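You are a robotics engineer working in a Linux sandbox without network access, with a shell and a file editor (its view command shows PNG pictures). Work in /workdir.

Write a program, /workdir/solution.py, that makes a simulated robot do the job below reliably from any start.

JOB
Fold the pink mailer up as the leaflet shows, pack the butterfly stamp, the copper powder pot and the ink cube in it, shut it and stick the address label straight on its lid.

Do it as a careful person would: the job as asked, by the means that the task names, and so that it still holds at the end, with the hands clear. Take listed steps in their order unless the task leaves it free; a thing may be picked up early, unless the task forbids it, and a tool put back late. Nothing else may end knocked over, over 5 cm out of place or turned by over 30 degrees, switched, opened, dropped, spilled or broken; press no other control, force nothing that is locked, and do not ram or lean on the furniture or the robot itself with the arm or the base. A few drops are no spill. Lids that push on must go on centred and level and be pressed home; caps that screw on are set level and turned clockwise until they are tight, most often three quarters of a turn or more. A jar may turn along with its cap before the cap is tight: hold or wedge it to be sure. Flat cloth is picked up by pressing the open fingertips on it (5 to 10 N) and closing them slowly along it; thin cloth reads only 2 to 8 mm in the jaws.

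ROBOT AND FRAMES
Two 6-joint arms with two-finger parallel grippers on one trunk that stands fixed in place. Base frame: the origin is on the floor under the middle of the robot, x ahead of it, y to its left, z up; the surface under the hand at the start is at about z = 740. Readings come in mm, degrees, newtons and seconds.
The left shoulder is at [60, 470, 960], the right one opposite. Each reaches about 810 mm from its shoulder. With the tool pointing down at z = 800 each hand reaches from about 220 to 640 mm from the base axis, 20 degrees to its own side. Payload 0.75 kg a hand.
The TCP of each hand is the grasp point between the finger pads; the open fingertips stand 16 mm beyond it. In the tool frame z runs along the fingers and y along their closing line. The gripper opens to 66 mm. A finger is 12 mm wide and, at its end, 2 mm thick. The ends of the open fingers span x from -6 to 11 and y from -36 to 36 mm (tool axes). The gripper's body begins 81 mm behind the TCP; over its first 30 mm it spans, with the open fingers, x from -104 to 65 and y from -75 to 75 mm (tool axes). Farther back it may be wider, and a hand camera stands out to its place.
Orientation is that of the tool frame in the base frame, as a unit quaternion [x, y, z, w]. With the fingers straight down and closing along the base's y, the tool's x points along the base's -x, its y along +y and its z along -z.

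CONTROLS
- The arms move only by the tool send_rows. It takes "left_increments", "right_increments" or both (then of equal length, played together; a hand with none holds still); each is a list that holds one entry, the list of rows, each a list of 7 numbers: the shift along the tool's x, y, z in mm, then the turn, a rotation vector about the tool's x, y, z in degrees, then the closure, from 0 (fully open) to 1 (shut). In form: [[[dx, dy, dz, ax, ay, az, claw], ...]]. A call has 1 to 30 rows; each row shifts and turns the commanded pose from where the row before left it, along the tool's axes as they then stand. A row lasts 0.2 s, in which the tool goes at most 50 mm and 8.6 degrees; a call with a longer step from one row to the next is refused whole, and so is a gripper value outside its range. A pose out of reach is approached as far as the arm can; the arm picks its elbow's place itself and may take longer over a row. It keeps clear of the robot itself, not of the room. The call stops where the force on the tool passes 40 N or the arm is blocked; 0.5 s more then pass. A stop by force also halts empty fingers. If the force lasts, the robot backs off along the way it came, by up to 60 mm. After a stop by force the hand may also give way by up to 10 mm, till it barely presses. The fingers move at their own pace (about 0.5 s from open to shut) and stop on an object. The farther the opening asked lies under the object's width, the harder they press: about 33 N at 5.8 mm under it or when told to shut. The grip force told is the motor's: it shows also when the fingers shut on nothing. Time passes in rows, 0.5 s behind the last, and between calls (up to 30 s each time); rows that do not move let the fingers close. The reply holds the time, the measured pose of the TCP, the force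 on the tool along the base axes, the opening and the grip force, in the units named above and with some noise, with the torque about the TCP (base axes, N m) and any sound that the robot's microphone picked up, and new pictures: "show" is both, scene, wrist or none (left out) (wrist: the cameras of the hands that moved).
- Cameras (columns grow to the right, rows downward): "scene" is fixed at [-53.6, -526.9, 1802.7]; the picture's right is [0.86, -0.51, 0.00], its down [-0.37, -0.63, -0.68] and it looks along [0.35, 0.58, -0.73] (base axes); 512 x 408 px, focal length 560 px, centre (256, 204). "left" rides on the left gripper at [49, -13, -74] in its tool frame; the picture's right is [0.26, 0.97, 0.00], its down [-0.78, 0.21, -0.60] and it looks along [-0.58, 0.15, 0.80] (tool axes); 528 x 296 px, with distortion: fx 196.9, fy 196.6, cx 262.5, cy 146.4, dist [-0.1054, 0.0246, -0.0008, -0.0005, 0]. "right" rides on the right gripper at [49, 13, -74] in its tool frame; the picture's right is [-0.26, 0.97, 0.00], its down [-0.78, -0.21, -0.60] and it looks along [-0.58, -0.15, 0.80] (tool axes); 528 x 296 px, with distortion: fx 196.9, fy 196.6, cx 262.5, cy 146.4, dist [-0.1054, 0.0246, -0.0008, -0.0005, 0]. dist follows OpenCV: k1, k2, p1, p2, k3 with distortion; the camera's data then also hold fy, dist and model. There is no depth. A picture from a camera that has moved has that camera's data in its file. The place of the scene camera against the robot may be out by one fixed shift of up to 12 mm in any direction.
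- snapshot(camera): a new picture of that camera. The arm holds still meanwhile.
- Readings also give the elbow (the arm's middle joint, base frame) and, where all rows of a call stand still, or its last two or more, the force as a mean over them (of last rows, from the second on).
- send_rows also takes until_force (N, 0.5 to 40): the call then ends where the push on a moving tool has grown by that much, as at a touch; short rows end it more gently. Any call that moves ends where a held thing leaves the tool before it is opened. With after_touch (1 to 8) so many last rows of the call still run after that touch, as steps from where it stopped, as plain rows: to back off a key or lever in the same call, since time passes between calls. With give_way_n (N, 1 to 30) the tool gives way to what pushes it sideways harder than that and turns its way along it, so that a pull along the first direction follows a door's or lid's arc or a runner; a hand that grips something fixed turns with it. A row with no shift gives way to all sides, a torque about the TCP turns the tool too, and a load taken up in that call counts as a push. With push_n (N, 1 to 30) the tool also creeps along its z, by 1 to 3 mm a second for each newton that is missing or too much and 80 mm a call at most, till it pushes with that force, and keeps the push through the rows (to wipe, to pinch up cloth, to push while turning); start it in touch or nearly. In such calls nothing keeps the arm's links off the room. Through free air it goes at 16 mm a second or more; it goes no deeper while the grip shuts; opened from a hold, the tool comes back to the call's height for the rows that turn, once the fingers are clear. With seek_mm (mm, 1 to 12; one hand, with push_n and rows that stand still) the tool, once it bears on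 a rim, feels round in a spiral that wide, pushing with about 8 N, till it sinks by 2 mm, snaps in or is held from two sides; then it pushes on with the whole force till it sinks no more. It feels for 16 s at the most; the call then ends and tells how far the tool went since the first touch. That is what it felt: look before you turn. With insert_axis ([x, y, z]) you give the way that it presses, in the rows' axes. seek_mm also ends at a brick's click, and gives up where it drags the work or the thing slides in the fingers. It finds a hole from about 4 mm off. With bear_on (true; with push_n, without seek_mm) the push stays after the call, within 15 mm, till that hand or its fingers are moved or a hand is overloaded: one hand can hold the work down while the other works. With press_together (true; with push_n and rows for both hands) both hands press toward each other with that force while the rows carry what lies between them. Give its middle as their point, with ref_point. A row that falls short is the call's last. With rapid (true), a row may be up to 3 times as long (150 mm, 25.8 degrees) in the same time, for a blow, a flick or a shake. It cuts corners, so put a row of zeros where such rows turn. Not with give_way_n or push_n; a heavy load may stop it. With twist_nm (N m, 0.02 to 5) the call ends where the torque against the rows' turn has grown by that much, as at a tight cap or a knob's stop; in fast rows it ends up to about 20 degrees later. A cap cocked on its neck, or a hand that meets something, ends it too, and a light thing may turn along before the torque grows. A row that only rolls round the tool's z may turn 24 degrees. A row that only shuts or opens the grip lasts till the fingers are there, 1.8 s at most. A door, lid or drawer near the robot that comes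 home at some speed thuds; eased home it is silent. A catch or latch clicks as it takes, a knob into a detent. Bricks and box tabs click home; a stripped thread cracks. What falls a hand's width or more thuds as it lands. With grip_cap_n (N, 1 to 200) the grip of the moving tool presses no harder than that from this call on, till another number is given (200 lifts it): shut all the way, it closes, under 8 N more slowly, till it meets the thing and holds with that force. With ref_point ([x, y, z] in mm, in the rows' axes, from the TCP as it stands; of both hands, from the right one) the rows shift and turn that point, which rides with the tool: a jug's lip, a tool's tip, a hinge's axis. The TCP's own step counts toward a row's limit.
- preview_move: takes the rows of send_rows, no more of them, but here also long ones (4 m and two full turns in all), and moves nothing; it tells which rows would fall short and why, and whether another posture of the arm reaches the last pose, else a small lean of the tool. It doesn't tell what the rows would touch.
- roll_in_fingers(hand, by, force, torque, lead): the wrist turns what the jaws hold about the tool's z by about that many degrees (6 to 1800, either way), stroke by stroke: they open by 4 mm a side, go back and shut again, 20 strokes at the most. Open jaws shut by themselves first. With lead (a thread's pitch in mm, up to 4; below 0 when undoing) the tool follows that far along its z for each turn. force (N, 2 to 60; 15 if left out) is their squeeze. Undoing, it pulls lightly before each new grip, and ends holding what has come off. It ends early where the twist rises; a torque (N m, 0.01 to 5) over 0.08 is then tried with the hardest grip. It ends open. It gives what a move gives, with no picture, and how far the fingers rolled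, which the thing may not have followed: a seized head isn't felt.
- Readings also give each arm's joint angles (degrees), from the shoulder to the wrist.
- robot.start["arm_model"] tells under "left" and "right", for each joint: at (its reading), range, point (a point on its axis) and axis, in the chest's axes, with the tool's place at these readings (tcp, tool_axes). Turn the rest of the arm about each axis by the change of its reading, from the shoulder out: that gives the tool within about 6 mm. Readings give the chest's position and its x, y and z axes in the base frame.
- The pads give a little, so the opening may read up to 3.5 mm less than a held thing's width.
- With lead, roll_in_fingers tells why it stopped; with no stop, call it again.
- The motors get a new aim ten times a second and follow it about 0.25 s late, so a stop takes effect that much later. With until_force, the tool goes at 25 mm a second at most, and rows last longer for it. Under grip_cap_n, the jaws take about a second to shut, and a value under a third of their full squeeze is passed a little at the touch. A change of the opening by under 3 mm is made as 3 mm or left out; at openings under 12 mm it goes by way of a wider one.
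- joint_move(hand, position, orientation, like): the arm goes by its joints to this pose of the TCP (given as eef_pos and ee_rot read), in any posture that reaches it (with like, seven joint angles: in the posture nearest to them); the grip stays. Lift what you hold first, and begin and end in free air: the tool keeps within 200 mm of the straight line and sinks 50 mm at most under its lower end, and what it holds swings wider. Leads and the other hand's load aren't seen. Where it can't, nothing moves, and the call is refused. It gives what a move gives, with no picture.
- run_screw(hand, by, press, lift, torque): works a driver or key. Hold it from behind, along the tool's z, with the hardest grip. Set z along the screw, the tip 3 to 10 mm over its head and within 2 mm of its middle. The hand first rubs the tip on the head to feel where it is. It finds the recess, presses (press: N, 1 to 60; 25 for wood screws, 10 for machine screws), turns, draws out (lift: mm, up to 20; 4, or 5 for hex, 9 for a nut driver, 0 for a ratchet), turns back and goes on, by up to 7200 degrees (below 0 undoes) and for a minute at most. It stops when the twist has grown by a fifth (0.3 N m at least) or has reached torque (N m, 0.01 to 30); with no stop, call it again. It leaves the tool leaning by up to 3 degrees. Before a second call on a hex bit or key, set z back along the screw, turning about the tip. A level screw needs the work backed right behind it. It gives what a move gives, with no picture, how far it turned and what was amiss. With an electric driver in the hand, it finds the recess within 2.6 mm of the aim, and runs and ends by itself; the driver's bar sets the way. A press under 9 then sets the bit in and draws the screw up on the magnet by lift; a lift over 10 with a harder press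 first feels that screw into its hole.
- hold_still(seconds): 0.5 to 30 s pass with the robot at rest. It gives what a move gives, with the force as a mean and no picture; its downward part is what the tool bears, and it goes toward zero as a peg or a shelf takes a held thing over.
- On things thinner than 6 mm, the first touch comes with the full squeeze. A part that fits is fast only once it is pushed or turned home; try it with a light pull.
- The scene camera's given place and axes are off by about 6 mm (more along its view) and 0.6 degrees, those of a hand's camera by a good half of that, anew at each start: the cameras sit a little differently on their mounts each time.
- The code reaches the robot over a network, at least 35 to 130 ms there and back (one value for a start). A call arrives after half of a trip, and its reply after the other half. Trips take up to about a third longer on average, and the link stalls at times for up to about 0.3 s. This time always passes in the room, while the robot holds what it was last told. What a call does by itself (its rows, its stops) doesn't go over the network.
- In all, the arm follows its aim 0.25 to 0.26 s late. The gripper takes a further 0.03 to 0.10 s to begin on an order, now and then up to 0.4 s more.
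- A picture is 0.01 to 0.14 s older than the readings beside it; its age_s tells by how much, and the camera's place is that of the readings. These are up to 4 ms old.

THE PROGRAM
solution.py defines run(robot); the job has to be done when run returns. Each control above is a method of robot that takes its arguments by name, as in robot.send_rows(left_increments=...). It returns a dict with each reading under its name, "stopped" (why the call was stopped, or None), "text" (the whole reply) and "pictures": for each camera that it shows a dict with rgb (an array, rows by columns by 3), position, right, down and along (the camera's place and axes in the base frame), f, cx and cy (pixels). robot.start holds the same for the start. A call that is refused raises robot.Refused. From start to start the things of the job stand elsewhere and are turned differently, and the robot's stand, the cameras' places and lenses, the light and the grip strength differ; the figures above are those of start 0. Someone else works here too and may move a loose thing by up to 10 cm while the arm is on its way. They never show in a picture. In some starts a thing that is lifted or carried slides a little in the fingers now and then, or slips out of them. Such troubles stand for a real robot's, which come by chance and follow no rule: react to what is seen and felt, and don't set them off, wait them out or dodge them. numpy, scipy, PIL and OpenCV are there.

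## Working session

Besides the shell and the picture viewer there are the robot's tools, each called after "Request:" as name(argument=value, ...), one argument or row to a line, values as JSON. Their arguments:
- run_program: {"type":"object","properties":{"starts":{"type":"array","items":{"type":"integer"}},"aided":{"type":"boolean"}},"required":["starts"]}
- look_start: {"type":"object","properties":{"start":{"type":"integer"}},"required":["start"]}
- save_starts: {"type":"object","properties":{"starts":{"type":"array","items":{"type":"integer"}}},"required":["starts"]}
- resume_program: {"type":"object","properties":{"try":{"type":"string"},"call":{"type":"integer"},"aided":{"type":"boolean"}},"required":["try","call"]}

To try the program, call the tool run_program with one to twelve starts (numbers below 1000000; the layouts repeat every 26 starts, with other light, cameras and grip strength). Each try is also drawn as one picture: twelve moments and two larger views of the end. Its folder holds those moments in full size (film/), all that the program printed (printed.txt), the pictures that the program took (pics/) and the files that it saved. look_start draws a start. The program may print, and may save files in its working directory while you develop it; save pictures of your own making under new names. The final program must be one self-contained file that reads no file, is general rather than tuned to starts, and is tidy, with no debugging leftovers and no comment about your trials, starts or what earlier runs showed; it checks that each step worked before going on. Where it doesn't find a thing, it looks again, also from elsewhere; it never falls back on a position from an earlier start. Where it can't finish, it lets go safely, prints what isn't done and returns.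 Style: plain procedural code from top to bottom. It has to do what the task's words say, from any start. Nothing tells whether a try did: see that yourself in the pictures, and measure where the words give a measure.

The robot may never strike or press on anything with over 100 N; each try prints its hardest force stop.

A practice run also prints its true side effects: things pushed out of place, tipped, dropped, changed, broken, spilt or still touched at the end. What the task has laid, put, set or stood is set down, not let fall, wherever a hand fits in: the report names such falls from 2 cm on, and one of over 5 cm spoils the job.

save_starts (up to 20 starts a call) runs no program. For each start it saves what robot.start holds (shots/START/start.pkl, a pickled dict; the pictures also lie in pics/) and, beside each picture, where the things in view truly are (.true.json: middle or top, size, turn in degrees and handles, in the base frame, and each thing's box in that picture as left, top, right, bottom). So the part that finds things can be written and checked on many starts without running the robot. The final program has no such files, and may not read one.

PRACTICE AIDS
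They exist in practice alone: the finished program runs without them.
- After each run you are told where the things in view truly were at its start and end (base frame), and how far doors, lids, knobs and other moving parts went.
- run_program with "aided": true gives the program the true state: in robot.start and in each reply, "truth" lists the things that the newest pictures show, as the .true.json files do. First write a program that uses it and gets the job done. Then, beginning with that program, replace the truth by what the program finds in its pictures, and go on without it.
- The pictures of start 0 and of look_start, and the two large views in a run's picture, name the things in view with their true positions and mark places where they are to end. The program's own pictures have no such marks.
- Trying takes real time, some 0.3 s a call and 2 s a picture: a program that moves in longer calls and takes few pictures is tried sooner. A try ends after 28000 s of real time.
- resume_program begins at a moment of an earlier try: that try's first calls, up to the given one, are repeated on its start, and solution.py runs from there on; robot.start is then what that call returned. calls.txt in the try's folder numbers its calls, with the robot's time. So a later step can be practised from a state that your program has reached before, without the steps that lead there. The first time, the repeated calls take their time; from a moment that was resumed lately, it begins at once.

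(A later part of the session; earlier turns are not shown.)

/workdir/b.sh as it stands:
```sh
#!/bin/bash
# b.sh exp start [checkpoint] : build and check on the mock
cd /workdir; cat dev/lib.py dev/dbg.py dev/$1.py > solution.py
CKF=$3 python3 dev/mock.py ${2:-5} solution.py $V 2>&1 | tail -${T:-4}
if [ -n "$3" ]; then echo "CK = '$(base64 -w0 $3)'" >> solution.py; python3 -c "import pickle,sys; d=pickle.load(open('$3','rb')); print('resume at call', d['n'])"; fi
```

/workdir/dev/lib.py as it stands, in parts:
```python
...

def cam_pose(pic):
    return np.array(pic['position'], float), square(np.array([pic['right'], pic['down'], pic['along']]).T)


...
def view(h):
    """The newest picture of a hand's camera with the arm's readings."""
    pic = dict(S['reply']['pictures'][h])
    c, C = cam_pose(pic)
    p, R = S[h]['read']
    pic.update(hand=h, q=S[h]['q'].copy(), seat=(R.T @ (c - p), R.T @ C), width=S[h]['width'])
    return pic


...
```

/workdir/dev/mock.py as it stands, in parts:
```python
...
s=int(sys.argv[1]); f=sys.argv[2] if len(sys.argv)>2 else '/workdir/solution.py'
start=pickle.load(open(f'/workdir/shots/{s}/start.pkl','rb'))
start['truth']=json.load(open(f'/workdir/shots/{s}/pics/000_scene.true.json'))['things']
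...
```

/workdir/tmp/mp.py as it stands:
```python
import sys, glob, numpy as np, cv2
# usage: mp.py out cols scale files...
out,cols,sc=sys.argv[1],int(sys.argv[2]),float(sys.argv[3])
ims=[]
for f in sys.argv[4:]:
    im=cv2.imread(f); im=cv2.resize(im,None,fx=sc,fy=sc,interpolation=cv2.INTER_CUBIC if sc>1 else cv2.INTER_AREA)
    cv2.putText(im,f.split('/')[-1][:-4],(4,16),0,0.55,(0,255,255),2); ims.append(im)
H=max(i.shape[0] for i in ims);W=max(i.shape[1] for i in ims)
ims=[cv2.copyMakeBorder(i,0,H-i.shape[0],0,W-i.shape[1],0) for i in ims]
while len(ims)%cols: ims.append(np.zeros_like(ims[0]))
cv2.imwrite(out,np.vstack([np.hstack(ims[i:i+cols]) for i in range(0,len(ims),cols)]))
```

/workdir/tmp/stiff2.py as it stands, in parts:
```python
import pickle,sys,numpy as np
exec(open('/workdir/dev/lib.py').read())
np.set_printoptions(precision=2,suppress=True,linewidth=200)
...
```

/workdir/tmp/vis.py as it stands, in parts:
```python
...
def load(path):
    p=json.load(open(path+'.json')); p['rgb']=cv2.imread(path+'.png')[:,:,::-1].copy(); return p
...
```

Request:
resume_program(
  try="058_start5",
  call=418,
  aided=true,
)

```text
start 5: the program ran to its end; ended at 726 s after 45 calls; force stops 0; side effects: none; picture: runs/059_start5/film.png
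truly, at the start (base frame, mm): pink mailer middle [389.0, 17.0, 741.0], turned -90.0 degrees; butterfly stamp middle [602.0, 315.0, 752.0], turned -46.0 degrees; pink mailer inside top [393.0, 17.0, 743.0], turned -90.0 degrees; copper powder pot middle [434.0, 269.0, 758.0], turned 44.0 degrees; ink cube middle [339.0, 267.0, 750.0], turned 86.0 degrees; address label middle [443.0, -284.0, 815.0], turned -119.0 degrees; pink mailer left inner wall middle [388.0, 190.0, 741.0], turned to 0.0 degrees (shut 90.0, open 0.0); pink mailer left wall top middle [388.0, 161.0, 741.0], turned to -0.0 degrees (shut 90.0, open 0.0); pink mailer left outer wall middle [388.0, 132.0, 741.0], turned to -0.0 degrees (shut 90.0, open 0.0); pink mailer left back ear middle [465.0, 124.0, 741.0], turned to 0.0 degrees (shut 90.0, open 0.0); pink mailer left front ear middle [312.0, 123.0, 741.0], turned to -0.0 degrees (shut 90.0, open 0.0); pink mailer front wall middle [311.0, 16.0, 741.0], turned to 0.0 degrees (shut 90.0, open 0.0); pink mailer right front ear middle [313.0, -91.0, 741.0], turned to -0.0 degrees (shut 90.0, open 0.0); pink mailer left lid wing middle [543.0, 114.0, 741.0], turned to 0.0 degrees (shut 90.0, open 0.0); pink mailer right outer wall middle [390.0, -98.0, 741.0], turned to -0.0 degrees (shut 90.0, open 0.0); pink mailer right wall top middle [390.0, -128.0, 741.0], turned to -0.0 degrees (shut 90.0, open 0.0)
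truly, at the end (base frame, mm): butterfly stamp middle [602.0, 315.0, 752.0], turned -46.0 degrees; pink mailer inside top [380.0, 27.0, 743.0], turned -83.0 degrees; copper powder pot middle [434.0, 269.0, 758.0], turned 44.0 degrees; ink cube middle [339.0, 267.0, 750.0], turned 86.0 degrees; address label middle [379.0, 4.0, 794.0], turned -83.0 degrees; pink mailer lid middle [377.0, 26.0, 792.0], turned to 91.5 degrees (shut 90.0, open 0.0); pink mailer back wall middle [427.0, 32.0, 768.0], turned to 91.2 degrees (shut 90.0, open 0.0); pink mailer right wall top middle [386.0, -58.0, 794.0], turned to 94.3 degrees (shut 90.0, open 0.0); pink mailer right lid wing middle [386.0, -49.0, 773.0], turned to 94.6 degrees (shut 90.0, open 0.0); pink mailer right inner wall middle [386.0, -55.0, 768.0], turned to 84.9 degrees (shut 90.0, open 0.0); pink mailer front wall middle [325.0, 20.0, 768.0], turned to 89.3 degrees (shut 90.0, open 0.0); pink mailer tuck flap middle [328.0, 20.0, 767.0], turned to 88.0 degrees (shut 90.0, open 0.0); pink mailer right outer wall middle [387.0, -62.0, 768.0], turned to 89.5 degrees (shut 90.0, open 0.0); pink mailer left wall top middle [367.0, 111.0, 794.0], turned to 91.0 degrees (shut 90.0, open 0.0); pink mailer left lid wing middle [369.0, 98.0, 774.0], turned to 103.3 degrees (shut 90.0, open 0.0); pink mailer left inner wall middle [367.0, 107.0, 769.0], turned to 88.3 degrees (shut 90.0, open 0.0)
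truly, parts that move: pink mailer left inner wall turns from 90 (shut) to 0 (open) degrees: 0 at the start, 0 to 88.3 on the way, 88.3 at the end; pink mailer left wall top turns from 90 (shut) to 0 (open) degrees: -0 at the start, -0 to 91 on the way, 91 at the end; pink mailer left outer wall turns from 90 (shut) to 0 (open) degrees: -0 at the start, -0 to 89.5 on the way, 89.5 at the end; pink mailer left back ear turns from 90 (shut) to 0 (open) degrees: 0 at the start, 0 to 0 on the way, 0 at the end; pink mailer left front ear turns from 90 (shut) to 0 (open) degrees: -0 at the start, -0 to 89.4 on the way, 89.4 at the end; pink mailer front wall turns from 90 (shut) to 0 (open) degrees: 0 at the start, 0 to 89.3 on the way, 89.3 at the end; pink mailer right front ear turns from 90 (shut) to 0 (open) degrees: -0 at the start, -0 to -0 on the way, -0 at the end; pink mailer left lid wing turns from 90 (shut) to 0 (open) degrees: 0 at the start, 0 to 103.3 on the way, 103.3 at the end
[700s] above [ 22.7   1.2 119. ] {'centre': [398.0, 6.0, 837.0], 'yaw': -83.0, 'tilt': 51, 'foot_top_z': [803.0, 872.0]} 0.4 [2.9, 9.8, -4.6]
[22.2 17.6 97. ]
[702s] laying [ 20.6  -2.6 111.9] {'centre': [394.0, 8.0, 830.0], 'yaw': -82.0, 'tilt': 50, 'foot_top_z': [797.0, 864.0]} 0.4 [1.5, 2.7, 3.0]
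[19.7 13.8 90. ]
[705s] laying [ 21.4 -16.7  94.4] {'centre': [387.0, 6.0, 821.0], 'yaw': -83.0, 'tilt': 33, 'foot_top_z': [796.0, 846.0]} 0.4 [1.4, 2.1, 3.8]
[20.9  6.7 81. ]
[707s] laying [ 21.6 -23.2  73.3] {'centre': [383.0, 6.0, 809.0], 'yaw': -83.0, 'tilt': 15, 'foot_top_z': [796.0, 823.0]} 0.4 [1.9, 1.5, 3.4]
[20.4  2.7 69. ]
[709s] laying [ 21.6 -24.8  65.4] {'centre': [382.0, 6.0, 805.0], 'yaw': -83.0, 'tilt': 4, 'foot_top_z': [796.0, 815.0]} 0.4 [1.9, 0.6, 2.3]
[20.3  1.7 65. ]
[714s] pressed {'centre': [381.0, 5.0, 804.0], 'yaw': -83.0, 'tilt': 5, 'foot_top_z': [794.0, 814.0]} 0.4 [0.2, 0.4, 4.4]
[21.2  0.6 64. ]
[716s] opened {'centre': [382.0, 5.0, 802.0], 'yaw': -83.0, 'tilt': 3, 'foot_top_z': [793.0, 812.0]} 16.4 [-0.3, -1.4, -6.1]
[21.3  1.6 62. ]
[719s] out {'centre': [380.0, 5.0, 798.0], 'yaw': -83.0, 'tilt': 3, 'foot_top_z': [793.0, 804.0]} 16.4 [3.3, 8.4, -6.4]
[21.1 -0.4 58. ]
[721s] out {'centre': [379.0, 4.0, 796.0], 'yaw': -83.0, 'tilt': 3, 'foot_top_z': [793.0, 799.0]} 16.4 [3.0, 10.6, -6.8]
[22.  -1.5 56. ]
[726s] free {'centre': [379.0, 4.0, 794.0], 'yaw': -83.0, 'tilt': 3, 'foot_top_z': [792.0, 797.0]} 16.4 [0.1, 0.4, -5.6]
[22.  -1.5 54. ]
== s_stick done, call 463
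```

```bash
cd /workdir && python3 tmp/mp.py tmp/m.png 3 1.0 $(ls runs/059_start5/pics/*_left.png | tail -10 | sed -n '2p;3p;5p;7p;9p;10p') $(ls runs/059_start5/pics/*_right.png | tail -10 | sed -n '5p;7p;10p')
```

```text
(no output)
```

View /workdir/tmp/m.png

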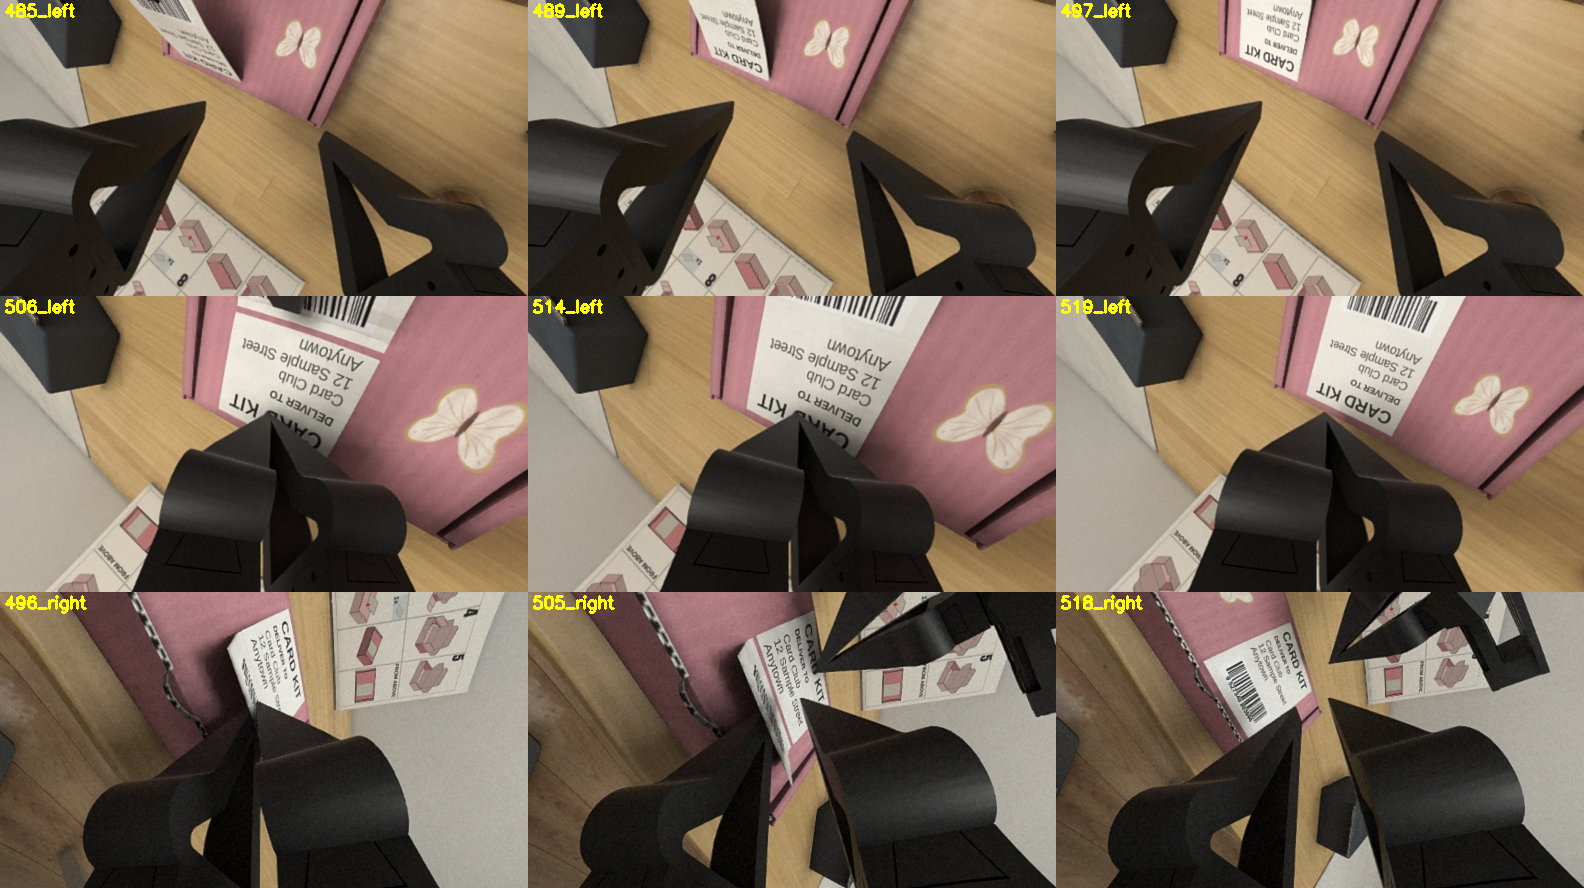

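```bash
cd /workdir
cat tmp/top.py | head -40; cat > tmp/top2.py <<'E'
import pickle, sys, numpy as np, cv2
G={}; exec(open('/workdir/dev/lib.py').read(),G)
tiles=[]
for s in range(26):
    st=pickle.load(open(f'/workdir/shots/{s}/start.pkl','rb')); p=st['pictures']['scene']
    c,C=G['cam_pose'](p)
    X,Y=np.meshgrid(np.arange(800,100,-3.5),np.arange(600,-500,-3.5),indexing='ij')
    P=np.stack([X,Y,np.full_like(X,740.)],-1)
    uv=G['project'](p,(P-c)@C).astype(np.float32)
    im=cv2.remap(p['rgb'],uv[...,0],uv[...,1],cv2.INTER_LINEAR)
    for x,col in ((180,(0,0,255)),(300,(0,255,0)),(600,(0,255,0)),(640,(255,0,0))):
        r=int((800-x)/3.5); im[r,::4]=col
    im[::4,int(600/3.5)]=(0,255,255)
    cv2.putText(im,str(s),(4,16),0,0.6,(255,255,0),2); tiles.append(im)
tiles+= [tiles[0]*0]*4
cv2.imwrite('/workdir/tmp/m.png',np.vstack([np.hstack(tiles[i:i+5]) for i in range(0,30,5)])[...,::-1])
E
python3 tmp/top2.py
```

```text
import sys; sys.path.insert(0,'tmp')
from vis import *
ims=[]
for s in map(int,sys.argv[1:]):
    p=load(f'shots/{s}/pics/000_scene'); sc=0.3
    y,x=np.meshgrid(np.arange(620,-620,-1/sc),np.arange(900,180,-1/sc))
    uv=project(p,np.stack([x,y,0*x+740],-1)).astype(np.float32)
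    im=cv2.remap(p['rgb'],uv[...,0]-.5,uv[...,1]-.5,cv2.INTER_LINEAR)[:,:,::-1].copy()
    for X in range(200,900,100): cv2.line(im,(0,int((900-X)*sc)),(400,int((900-X)*sc)),(255,255,0) if X==300 else (120,120,0),1)
    cv2.line(im,(int(620*sc),0),(int(620*sc),300),(120,120,0),1)
    cv2.putText(im,str(s),(4,16),0,0.6,(0,255,255),2); ims.append(im)
while len(ims)%5: ims.append(0*ims[0])
cv2.imwrite('tmp/a.png',np.vstack([np.hstack(ims[i:i+5]) for i in range(0,len(ims),5)]))
```

View /workdir/tmp/m.png

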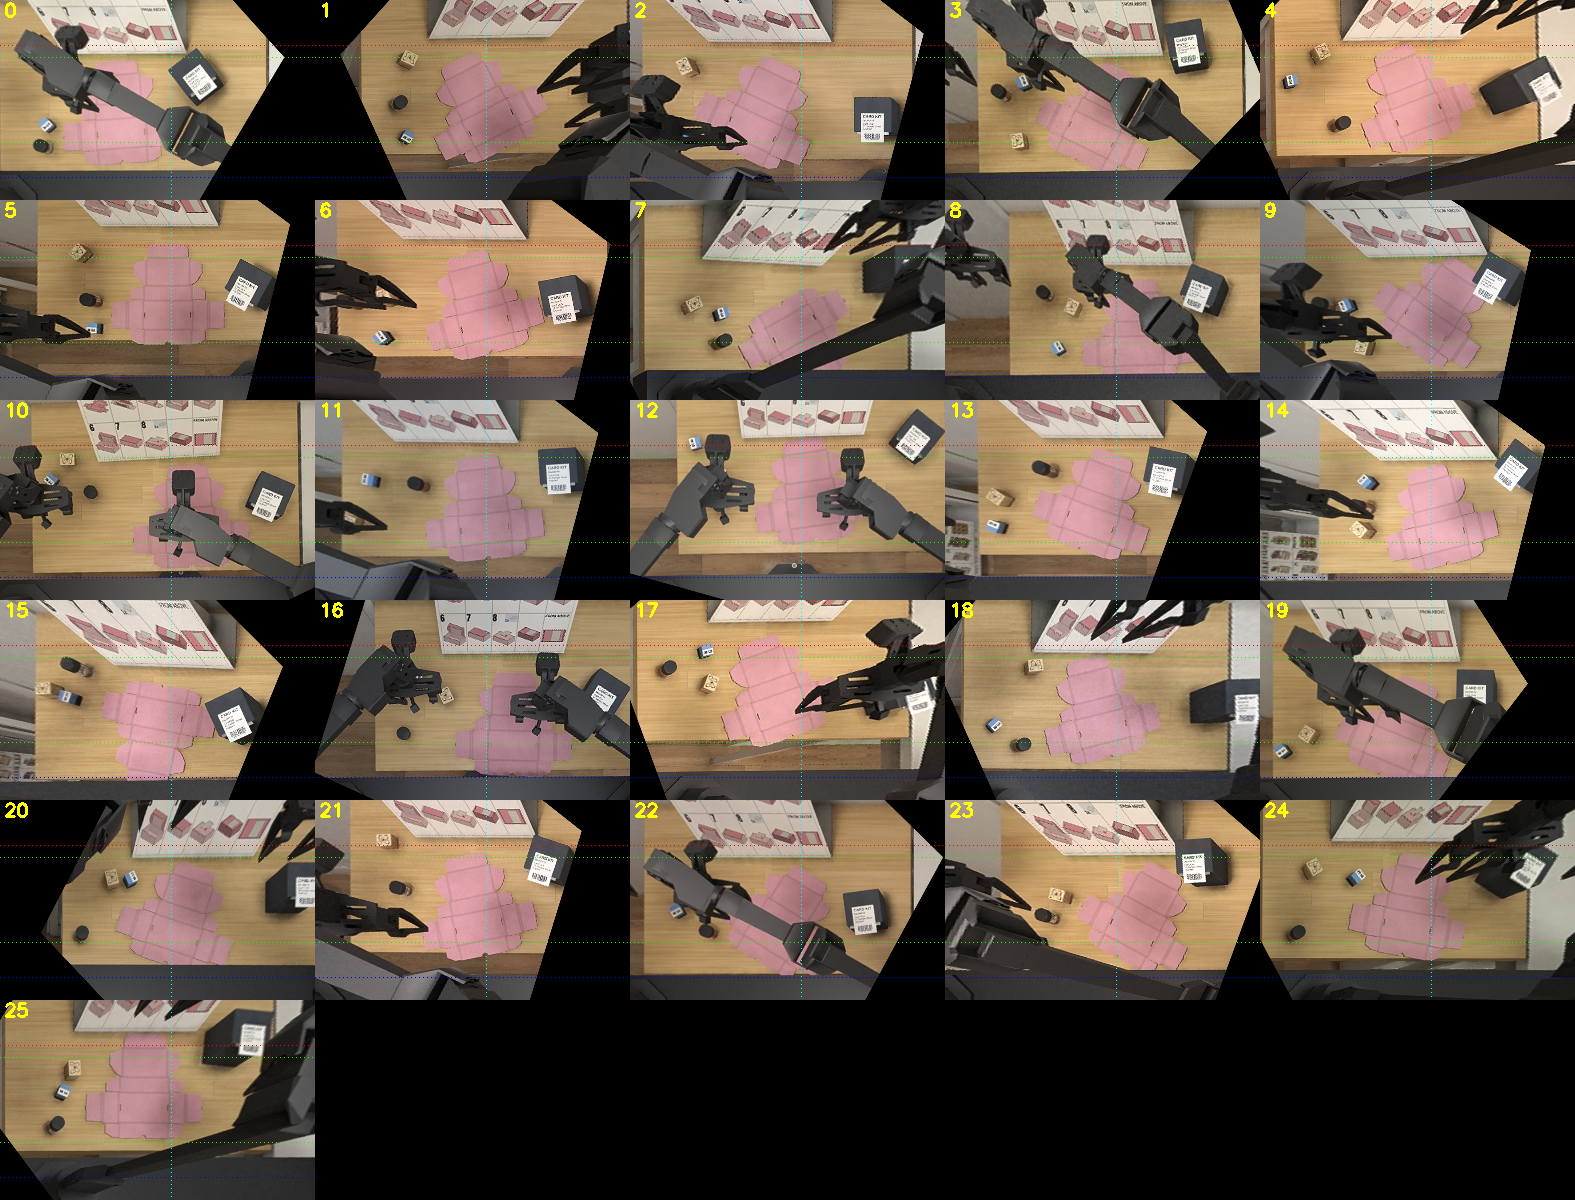

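```bash
cd /workdir && cat runs/045_start5/printed.txt | grep -v '^TEXT' | head -52 | cut -c1-170; echo ......; cat runs/046_start5/printed.txt | head -12 | cut -c1-170; echo .....; cat runs/048_start5/printed.txt | cut -c1-170 | head -12; echo ....; cat runs/051_start5/printed.txt | cut -c1-170; ls -la --time-style=full-iso runs/045_start5 | awk '{print $7,$9}' | sort | sed -n '2,4p;$p'
```

```text
== s_known done, call 2
[18s] pinned [389.0, 16.0, 741.0] y-90.0 t0
 touch [131.1  77.1   1.5] [-16.4, -20.0, 9.2]
[34s]  lifted [109.8  78.3  41.4] [390.0, 16.0, 741.0] y-89.0 t0 Rbe=57
[55s] back ear [390.0, 16.0, 741.0] y-89.0 t0 Rbe=92
 touch [197.9 -15.3   1.5] [-10.9, -18.7, 9.4]
[69s]  lifted [169.8 -17.   44.7] [390.0, 17.0, 741.0] y-89.0 t0 Rtop=1 Rin=21 Rbe=92
[76s] side [390.0, 17.0, 741.0] y-89.0 t0 Rin=21 Rtop=1
== s_right done, call 34
[91s] pinned [390.0, 17.0, 741.0] y-89.0 t0 Rbe=92 Rtop=1 Rin=21
 touch [-131.9   77.7    2.6] [-16.1, 19.6, 10.2]
[104s]  lifted [-113.7   79.8   39.6] [391.0, 17.0, 741.0] y-89.0 t0 Lbe=52 Rbe=92 Rtop=1
[126s] back ear [392.0, 17.0, 741.0] y-90.0 t0 Lbe=92 Rbe=92 Rtop=1 Rin=21
 touch [-198.6  -14.7    2.1] [-11.2, 18.5, 12.2]
[140s]  lifted [-175.   -14.7   45.4] [392.0, 15.0, 741.0] y-90.0 t0 Lin=55 Ltop=3 Rbe=92 Rtop=1
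[147s] side [392.0, 15.0, 741.0] y-90.0 t0 Rbe=92 Rtop=1 Lin=25 Ltop=1 Rin=21
== s_left done, call 65
[170s] stroke 1 [390.0, 18.0, 741.0] y-89.0 t0 Lbe=89 Ltop=1 B=67 Lin=25 Rbe=92
[180s] rocked [396.0, 17.0, 765.0] y-90.0 t27 Lbe=90 Lout=1 Ltop=1 Lin=25 B=27 Rin=21
== s_raise done, call 84
[187s] under [396.0, 17.0, 765.0] y-90.0 t27 Lbe=90 Lout=1 Ltop=1 B=27 Lin=25 Rtop=1
[198s] pinned [-8.2  1.5  5.5] [395.0, 16.0, 741.0] y-88.0 t0 F=31 B=26 Lbe=90 Lout=1 Rbe=92 Rout=1 Ltop=1
[201s] fold [ 20.7 -50.2  39.3] [-9.3  2.9  5.4] [395.0, 16.0, 741.0] y-88.0 t0 F=99 B=26 Lbe=90 Lout=1 Rbe=92 Rout=1 Ltop=1
[205s] front [395.0, 16.0, 741.0] y-88.0 t0 B=26 F=49 Lbe=90 Lout=1 Rbe=92 Ltop=1 Rout=1
== s_front done, call 100
[222s] pinned [395.0, 16.0, 741.0] y-88.0 t0 B=26 Lbe=90 F=49 Rbe=92 Lout=1 Ltop=1 Rout=1
[232s] fold [ -2.9 -21.9  25.3] [395.0, 16.0, 741.0] y-87.0 t0 F=149 B=26 Lbe=89 Rfe=-35 Rbe=91 Lfe=-35 Ltop=1
[234s] fold [ -0.4 -20.4  17.6] [-8.8 32.3  5.7] [395.0, 16.0, 741.0] y-87.0 t0 F=160 B=26 Lbe=89 Rfe=-73 Lfe=-73 Rbe=91 Ltop=1
[238s] front [395.0, 16.0, 741.0] y-87.0 t0 B=26 F=88 Lbe=89 Rbe=91 Rfe=-36 Lfe=-36 Ltop=1
== s_front2 done, call 118
[257s]  propped [ -8.  -17.8   5. ] [394.0, 11.0, 741.0] y-87.0 t0 F=82 B=26 Rfe=-36 Lfe=-36 Lbe=89 Rbe=91 Ltop=1 Rtop=1
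[267s]  sweep [ 56.3 -40.3  13.4] [394.0, 10.0, 741.0] y-87.0 t0 Rfe=169 F=81 Rtop=1 Rbe=91 B=26 Lfe=-36 Rin=20 Lbe=89
[270s] ear [393.0, 10.0, 741.0] y-87.0 t0 F=80 Rfe=87 Rbe=91 Rtop=1 B=26 Lfe=-36 Rin=20 Lbe=89 Ltop=1
[288s]  propped [  0.7 -27.9   4.5] [386.0, 2.0, 741.0] y-86.0 t0 F=80 Rfe=87 Lfe=-36 B=26 Rbe=91 Lbe=89 Rtop=1 Ltop=1
[298s]  sweep [-55.3 -41.1  13.8] [385.0, 1.0, 741.0] y-86.0 t0 Lfe=168 F=80 Rfe=87 Ltop=1 Lbe=89 B=26 Lin=25 Rbe=91
[301s] ear [385.0, 1.0, 741.0] y-86.0 t0 F=79 Lfe=87 Rfe=87 Lbe=89 Ltop=1 B=26 Lin=25 Rbe=91
== s_ears done, call 158
[319s]  bumped [385.0, 1.0, 741.0] y-86.0 t0 Lfe=87 F=93 B=26 Rfe=87 Rbe=91 Lbe=89 Ltop=1 Rtop=1
[322s]  free [385.0, 1.0, 741.0] y-86.0 t0 F=88 B=26 Rfe=87 Rbe=91 Lfe=87 Lbe=89 Rtop=1
[324s] ready [367.0, -19.0, 741.0] y-87.0 t0 F=88 B=25 Rfe=87 Lfe=87 Rbe=91 Lbe=89 Rtop=1
== s_bump done, call 174
[342s] taken [373.0, -18.0, 764.0] y-87.0 t25 Rbe=90 Lfe=87 Rfe=87 F=88 Rtop=1 B=26 Rin=20 Ltop=1
[346s] held [368.0, -18.0, 742.0] y-86.0 t0 Rbe=91 Rfe=87 Rout=1 Rtop=1 Lfe=87 Rin=20 B=56 F=88 Lbe=89
== s_hold done, call 189
[358s]  raising [-167.8  -24.2   37.8] [367.0, -19.0, 742.0] y-86.0 t0 Rbe=91 Lin=38 Rfe=87 Rout=1 Ltop=6 Lout=10 Lfe=87 Rtop=1 Rin=20
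[362s]  raising [-94.5 -22.7  83.9] [367.0, -19.0, 742.0] y-86.0 t0 Rbe=90 Lin=46 Rfe=87 Rout=1 Ltop=10 Rtop=1 Lfe=87 Lout=68 Rin=20
[366s]  left [367.0, -19.0, 742.0] y-86.0 t0 Rbe=90 Rfe=87 Rout=1 Rtop=1 Lin=26 Rin=20 B=58 F=88 Ltop=1
== s_side done, call 201
[378s]  raised [-69.1 -22.9  69.2] [367.0, -19.0, 741.0] y-85.0 t0 Rbe=91 Ltop=22 Lin=52 Lfe=97 Lout=91 Rfe=87 Rout=1 Rtop=1 Lbe=92 Rin=20
[380s]  curl [-60.7 -23.   57.8] [367.0, -19.0, 741.0] y-85.0 t0 Ltop=47 Rbe=91 Lin=55 Lfe=97 Lout=91 Rfe=87 Rout=1 Lbe=94 Rtop=1 F=88
[382s]  upright [367.0, -19.0, 741.0] y-85.0 t0 Ltop=48 Rbe=90 Lin=55 Lfe=94 Lout=91 Rfe=87 Rout=1 Lbe=95 Rtop=1 Rin=20 F=88
[384s]  curl [-53.6 -23.4  42.3] [367.0, -19.0, 741.0] y-85.0 t0 Ltop=61 Lfe=90 Rbe=90 Lin=62 Lout=90 Rfe=87 Rout=1 Lbe=97 Rtop=1 F=88
......
[338s] swapped [366.0, -19.0, 742.0] y-87.0 t0 Lfe=84 B=25 F=93 Ltop=1 Lin=25 Rfe=87 Rbe=91 Lbe=89
[348s] taken [366.0, -19.0, 741.0] y-87.0 t0 Rbe=90 Lfe=83 Lbe=89 B=25 F=93 Ltop=1 Rfe=87
[360s] held [362.0, -22.0, 741.0] y-88.0 t0 Rbe=89 Rfe=87 Rtop=1 B=77 Rin=20 F=88 Lin=25
== s_hold done, call 194
[371s]  raising [-166.9  -25.2   38.5] [362.0, -22.0, 742.0] y-88.0 t0 Rbe=89 Lin=36 Rfe=87 Ltop=6 Lfe=81 Lout=12 Rtop=1 B=78
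[376s]  raising [-92.9 -23.9  84.6] [361.0, -22.0, 741.0] y-88.0 t0 Rbe=89 Lin=41 Rfe=87 Ltop=8 Rtop=1 Lfe=87 B=78 Lout=72
[380s]  left [361.0, -22.0, 741.0] y-88.0 t0 Rbe=89 Rfe=87 Rtop=1 B=78 Rin=20 Lin=26 F=85
== s_side done, call 206
[392s]  raised [-68.9 -24.7  69.3] [360.0, -22.0, 741.0] y-87.0 t0 Rbe=90 Ltop=20 Lin=51 Lfe=110 Lout=92 Rfe=87 Lbe=97 Rtop=1 B=78
[394s]  curl [-59.7 -24.4  58. ] [360.0, -23.0, 741.0] y-87.0 t0 Rbe=90 Ltop=45 Lin=56 Lfe=107 Lout=92 Rfe=87 Lbe=96 Rtop=1 B=78
[396s]  upright [356.0, -24.0, 741.0] y-89.0 t0 Rbe=88 Ltop=46 Lin=55 Lfe=91 Lout=90 Rfe=87 Lbe=93 Rtop=1
[398s]  curl [-53.  -25.9  42.7] [356.0, -24.0, 741.0] y-89.0 t0 Rbe=88 Ltop=67 Lfe=90 Lin=56 Lout=90 Rfe=87 Lbe=92 Rtop=1
.....
[414s]  press 6 [-85.5 -12.4  58.5] [-1.7, -2.1, 17.0] [356.0, -26.0, 742.0] y-88.0 t0 Rbe=89 Ltop=78 Lin=101 Rout=1 Lout=90 Lfe=91 Rfe=87 Lbe=90 Rtop=1
TEXT ['heard: click']
[415s]  press 13 [-85.3 -12.3  58.4] [-0.9, 2.0, 22.9] [356.0, -26.0, 742.0] y-88.0 t0 Rbe=89 Ltop=80 Lin=100 Lout=90 Rout=1 Lfe=91 Rfe=87 Lbe=90 Rtop=1
[417s]  press 20 [-85.2 -12.2  58.3] [2.5, -4.5, 31.5] [356.0, -26.0, 742.0] y-88.0 t0 Rbe=89 Ltop=81 Lin=98 Lout=90 Rout=1 Rfe=87 Lfe=90 Lbe=90 Rtop=1
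[418s]  press 27 [-85.2 -12.1  58.3] [1.4, -1.8, 36.3] [356.0, -26.0, 742.0] y-88.0 t0 Rbe=89 Ltop=83 Lin=96 Lout=90 Rout=1 Rfe=87 Lfe=90 Lbe=90 Rtop=1
[422s]  seated [356.0, -26.0, 741.0] y-88.0 t0 Rbe=89 Ltop=83 Rout=1 Rfe=87 Lin=96 Lout=90 Lfe=89 Rtop=1 Lbe=89
== s_seat done, call 244
[429s] let go [362.0, -18.0, 741.0] y-88.0 t0 Ltop=83 Lin=96 Lout=90 Lfe=89 Lbe=89 Rbe=90
[441s] held [357.0, 27.0, 742.0] y-89.0 t0 Lfe=89 Lin=97 Lout=90 Ltop=84 Lbe=89 F=89 B=89 Rbe=90
== s_swap done, call 261
[458s]  raising [167.  -23.1  37.7] [357.0, 30.0, 743.0] y-89.0 t1 Lfe=90 Lin=97 Lout=90 Ltop=84 Rin=33 Lbe=90 Rtop=6 Rout=10 Rfe=87 F=89
[463s]  raising [ 92.4 -21.1  85.7] [358.0, 31.0, 741.0] y-89.0 t0 Lfe=89 Lin=97 Lout=90 Ltop=84 Rin=35 Rtop=8 Rfe=88 F=89 Rout=72
....
[376s]  raising [-94.7 -21.7  84.8] [361.0, -22.0, 741.0] y-88.0 t0 Rbe=89 Lin=41 Rfe=87 Ltop=8 Rtop=1 Lfe=86 B=78 Lout=72
== s_side done, call 204
[396s]  curled [-62.6 -12.5  14.6] 28.1 [-4.8, 14.4, 8.2] [357.0, -24.0, 742.0] y-90.0 t0 Rbe=88 Lin=64 Lout=89 Lfe=89 Ltop=94 Lbe=89 Rfe=87 Rtop=1
[399s]  pinched [-78.2 -10.7  21.6] 9.4 [-4.3, 18.2, 9.1] [358.0, -25.0, 747.0] y-90.0 t3 Rbe=89 Lout=90 Lin=110 Lfe=90 Ltop=71 Lbe=90 Rout=3 Rfe=87 Rtop=1
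[402s]  slid [-79.1 -11.6  15. ] 10.5 [3.3, -3.5, 9.3] [357.0, -24.0, 743.0] y-90.0 t1 Rbe=88 Lout=90 Lin=109 Lfe=90 Ltop=72 Lbe=90 Rout=1 Rfe=87 Rtop=1
[404s]  slid [-79.6 -12.2  12. ] 10.9 [5.4, -6.8, 13.4] [357.0, -24.0, 742.0] y-90.0 t0 Rbe=88 Lout=90 Lin=108 Lfe=90 Ltop=72 Lbe=90 Rout=1 Rfe=87 Rtop=1
[408s]  opened [-69.5 -10.   13.2] 33.5 [4.1, -1.2, -0.6] [357.0, -24.0, 743.0] y-90.0 t1 Rbe=88 Lout=90 Lin=103 Lfe=89 Ltop=76 Lbe=90 Rout=1 Rfe=87 Rtop=1
TEXT ['heard: click']
[414s]  press 13 [-84.4 -18.3  58.6] [-0.2, -0.6, 21.4] [357.0, -24.0, 741.0] y-90.0 t0 Rbe=88 Ltop=90 Rout=1 Lfe=90 Lin=89 Rfe=87 Lout=90 Lbe=90 Rtop=1
[416s]  press 22 [-84.3 -18.2  58.4] [2.0, -3.5, 31.4] [357.0, -24.0, 741.0] y-90.0 t0 Rbe=88 Ltop=94 Rout=1 Lfe=90 Rfe=87 Lin=85 Lout=90 Lbe=90 Rtop=1
== s_roll done, call 229
[426s] let go [354.0, -21.0, 741.0] y-87.0 t0 Ltop=94 Lin=85 Lout=90 Lfe=89 Lbe=89 Rbe=90 Rfe=87
[439s] held [358.0, 34.0, 741.0] y-88.0 t0 Lfe=90 Lin=87 Lout=90 Ltop=93 Lbe=90 F=89 B=89 Rbe=90 Rfe=87
== s_swap done, call 246
[461s]  raising [ 93.  -20.2  86. ] [359.0, 37.0, 742.0] y-88.0 t1 Lfe=90 Lin=88 Lout=90 Ltop=93 Rin=35 Rtop=8 Rfe=88 F=89 Rout=73
== s_side2 done, call 257
[482s]  curled [ 59.1 -10.6  18.3] 30.0 [-4.3, -12.0, 7.4] [361.0, 39.0, 743.0] y-87.0 t1 Lfe=90 Rin=55 Rout=90 Rfe=90 Lin=88 Lout=90 Rtop=99 Ltop=93 Rbe=90 Lbe=90
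[485s]  pinched [ 78.9 -12.8  20.3] 8.6 [-3.1, -13.5, 2.1] [360.0, 38.0, 745.0] y-88.0 t0 Lfe=90 Rfe=90 Rin=107 Rout=90 Lin=88 Lout=90 Rtop=73 Ltop=93 Rbe=90 Lbe=90 F=89
[488s]  slid [ 79.3 -13.3  17.5] 8.6 [0.8, 2.7, 18.0] [359.0, 38.0, 743.0] y-88.0 t1 Lfe=89 Rfe=90 Rin=106 Rout=90 Lin=88 Lout=90 Rtop=74 Ltop=93 Rbe=90 Lbe=89
[490s]  slid [ 79.5 -13.3  17. ] 8.6 [6.5, 9.1, 23.8] [359.0, 38.0, 743.0] y-88.0 t1 Lfe=89 Rfe=90 Rin=102 Rout=90 Lin=88 Lout=90 Rtop=79 Ltop=93 Rbe=90 Lbe=89 F=89
[493s]  opened [ 64.3 -11.8  18.2] 33.5 [-0.4, 0.2, -3.6] [360.0, 38.0, 744.0] y-88.0 t1 Lfe=89 Rin=100 Rfe=89 Rout=90 Lin=88 Lout=90 Rtop=79 Ltop=93 Rbe=89 Lbe=89
TEXT ['heard: click']
[500s]  press 13 [ 84.3 -17.7  57.8] [1.9, 4.0, 20.2] [360.0, 37.0, 744.0] y-88.0 t1 Lfe=89 Lin=88 Lout=90 Rtop=94 Ltop=92 Rfe=90 Lbe=89 Rin=85 Rout=90 Rbe=90
[501s]  press 22 [ 84.4 -17.6  57.7] [2.1, 3.8, 26.8] [360.0, 37.0, 744.0] y-88.0 t1 Lfe=89 Lin=88 Lout=90 Rtop=94 Ltop=92 Rfe=90 Lbe=89 Rin=85 Rout=90 Rbe=90
[511s] tray [364.0, 32.0, 741.0] y-88.0 t0 Rtop=94 Rfe=89 Rin=85 Rout=90 Ltop=91 Rbe=89 Lfe=89 Lin=88 Lout=90 F=89
== s_roll2 done, call 290
00:00:00.000000000 calls.txt
00:00:00.000000000 film.png
00:06:12.994392595 solution.py
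02:39:38.948962591 ..
```

```bash
cd /workdir && T=100 ./b.sh e18 5 | grep -E "platform|table|feeder|other|calls" | cut -c1-150; cat runs/059_start5/pics/518_right.json | head -c 700; python3 -c "
import pickle,numpy as np
s=pickle.load(open('shots/5/start.pkl','rb')); print(s['arm_model']['left']['range'], s.keys())"
```

```text
CLOSE 58 right {'platform': 10} ['s_front']
CLOSE 71 right {'other': 8} ['s_front2']
CLOSE 72 right {'other': 2} ['s_front2']
CLOSE 73 right {'other': 7} ['s_front2']
CLOSE 93 left {'platform': 10} ['front_ear', 's_ears']
CLOSE 107 left {'other': 11} ['pin', 's_hold']
CLOSE 139 right {'table': 11, 'front': 0, 'right front ear': -6} ['let_go', 's_swap']
CLOSE 158 right {'other': 10, 'lid': 1, 'tuck': 2, 'right front ear': -3, 'right wing': 2} ['roll', 's_roll2']
CLOSE 159 right {'other': 10, 'right front ear': -3} ['grip', 'roll', 's_roll2']
CLOSE 160 right {'other': 10, 'right front ear': -3} ['grip', 'roll', 's_roll2']
CLOSE 161 right {'other': 1, 'lid': 0, 'tuck': -3} ['roll', 's_roll2']
CLOSE 162 right {'other': 0, 'lid': 1, 'tuck': -4} ['roll', 's_roll2']
CLOSE 163 right {'other': 7, 'front': 0, 'right front ear': -6} ['roll', 's_roll2']
CLOSE 164 right {'other': 7} ['grip', 'roll', 's_roll2']
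CLOSE 165 right {'other': 7} ['rise', 'seat', 's_roll2']
CLOSE 217 right {'platform': 0} ['s_close']
CLOSE 220 right {'platform': -2} ['rise', 's_close']
CLOSE 226 right {'feeder': 2} ['s_pick']
CLOSE 227 right {'feeder': 3} ['s_pick']
CLOSE 228 right {'feeder': 10} ['grip', 's_pick']
CLOSE 229 right {'feeder': 10} ['s_pick']
CLOSE 237 right {'platform': 3} ['s_stick']
CLOSE 238 right {'platform': 1} ['s_stick']
CLOSE 241 right {'platform': 5} ['s_stick']
CLOSE 242 right {'platform': -7} ['s_stick']
CLOSE 243 right {'platform': -18} ['s_stick']
CLOSE 244 right {'platform': -18} ['rise', 's_stick']
calls 245 pics 185 t 635
{"position": [261.1, 35.8, 925.9], "right": [0.5408, -0.176, 0.8225], "down": [-0.5135, -0.8436, 0.1571], "along": [0.6662, -0.5073, -0.5465], "f": 196.9, "cx": 262.5, "cy": 146.4, "fy": 196.6, "dist": [-0.1054, 0.0246, -0.0008, -0.0005, 0], "model": "radial", "age_s": 0.072}[[-175.0, 175.0], [-104.0, 70.0], [0.0, 0.0], [2.0, 178.0], [-175.0, 175.0], [-105.0, 126.0], [-175.0, 175.0]] dict_keys(['stopped', 'text', 't', 'left_eef_pos', 'left_ee_rot', 'left_wrist_force', 'left_torque', 'left_gripper_width', 'left_gripper_force', 'left_joint angles', 'left_elbow', 'right_eef_pos', 'right_ee_rot', 'right_wrist_force', 'right_torque', 'right_gripper_width', 'right_gripper_force', 'right_joint angles', 'right_elbow', 'chest position', 'chest axes', 'pictures', 'arm_model'])
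```

```bash
cd /workdir && cat > tmp/crops.py <<'E'
import json, glob, cv2, numpy as np
rows=[]
for name in ('butterfly stamp','copper powder pot','ink cube','address label'):
    found=[]
    for f in glob.glob('shots/*/pics/*_left.true.json')+glob.glob('shots/*/pics/*_right.true.json'):
        for t in json.load(open(f))['things']:
            if t['name']==name and 'box' in t:
                l,tp,r,b=t['box']
                if l>2 and tp>2 and r<525 and b<293: found.append(((r-l)*(b-tp),f,t['box']))
    found.sort(reverse=True); tiles=[]
    for _,f,(l,tp,r,b) in found[:10]:
        im=cv2.copyMakeBorder(cv2.imread(f.replace('.true.json','.png')),60,60,60,60,0)
        cx,cy=(l+r)//2+60,(tp+b)//2+60; k=int(max(r-l,b-tp)*0.8)+2
        t=cv2.resize(im[cy-k:cy+k,cx-k:cx+k],(156,156),interpolation=cv2.INTER_CUBIC); cv2.putText(t,f.split('/')[1]+' %d'%(2*k),(2,12),0,0.45,(0,255,255),1); tiles.append(t)
    tiles+=[np.zeros((156,156,3),np.uint8)]*(10-len(tiles)); rows.append(np.hstack(tiles))
cv2.imwrite('tmp/m.png',np.vstack(rows))
E
python3 tmp/crops.py
```

```text
(no output)
```

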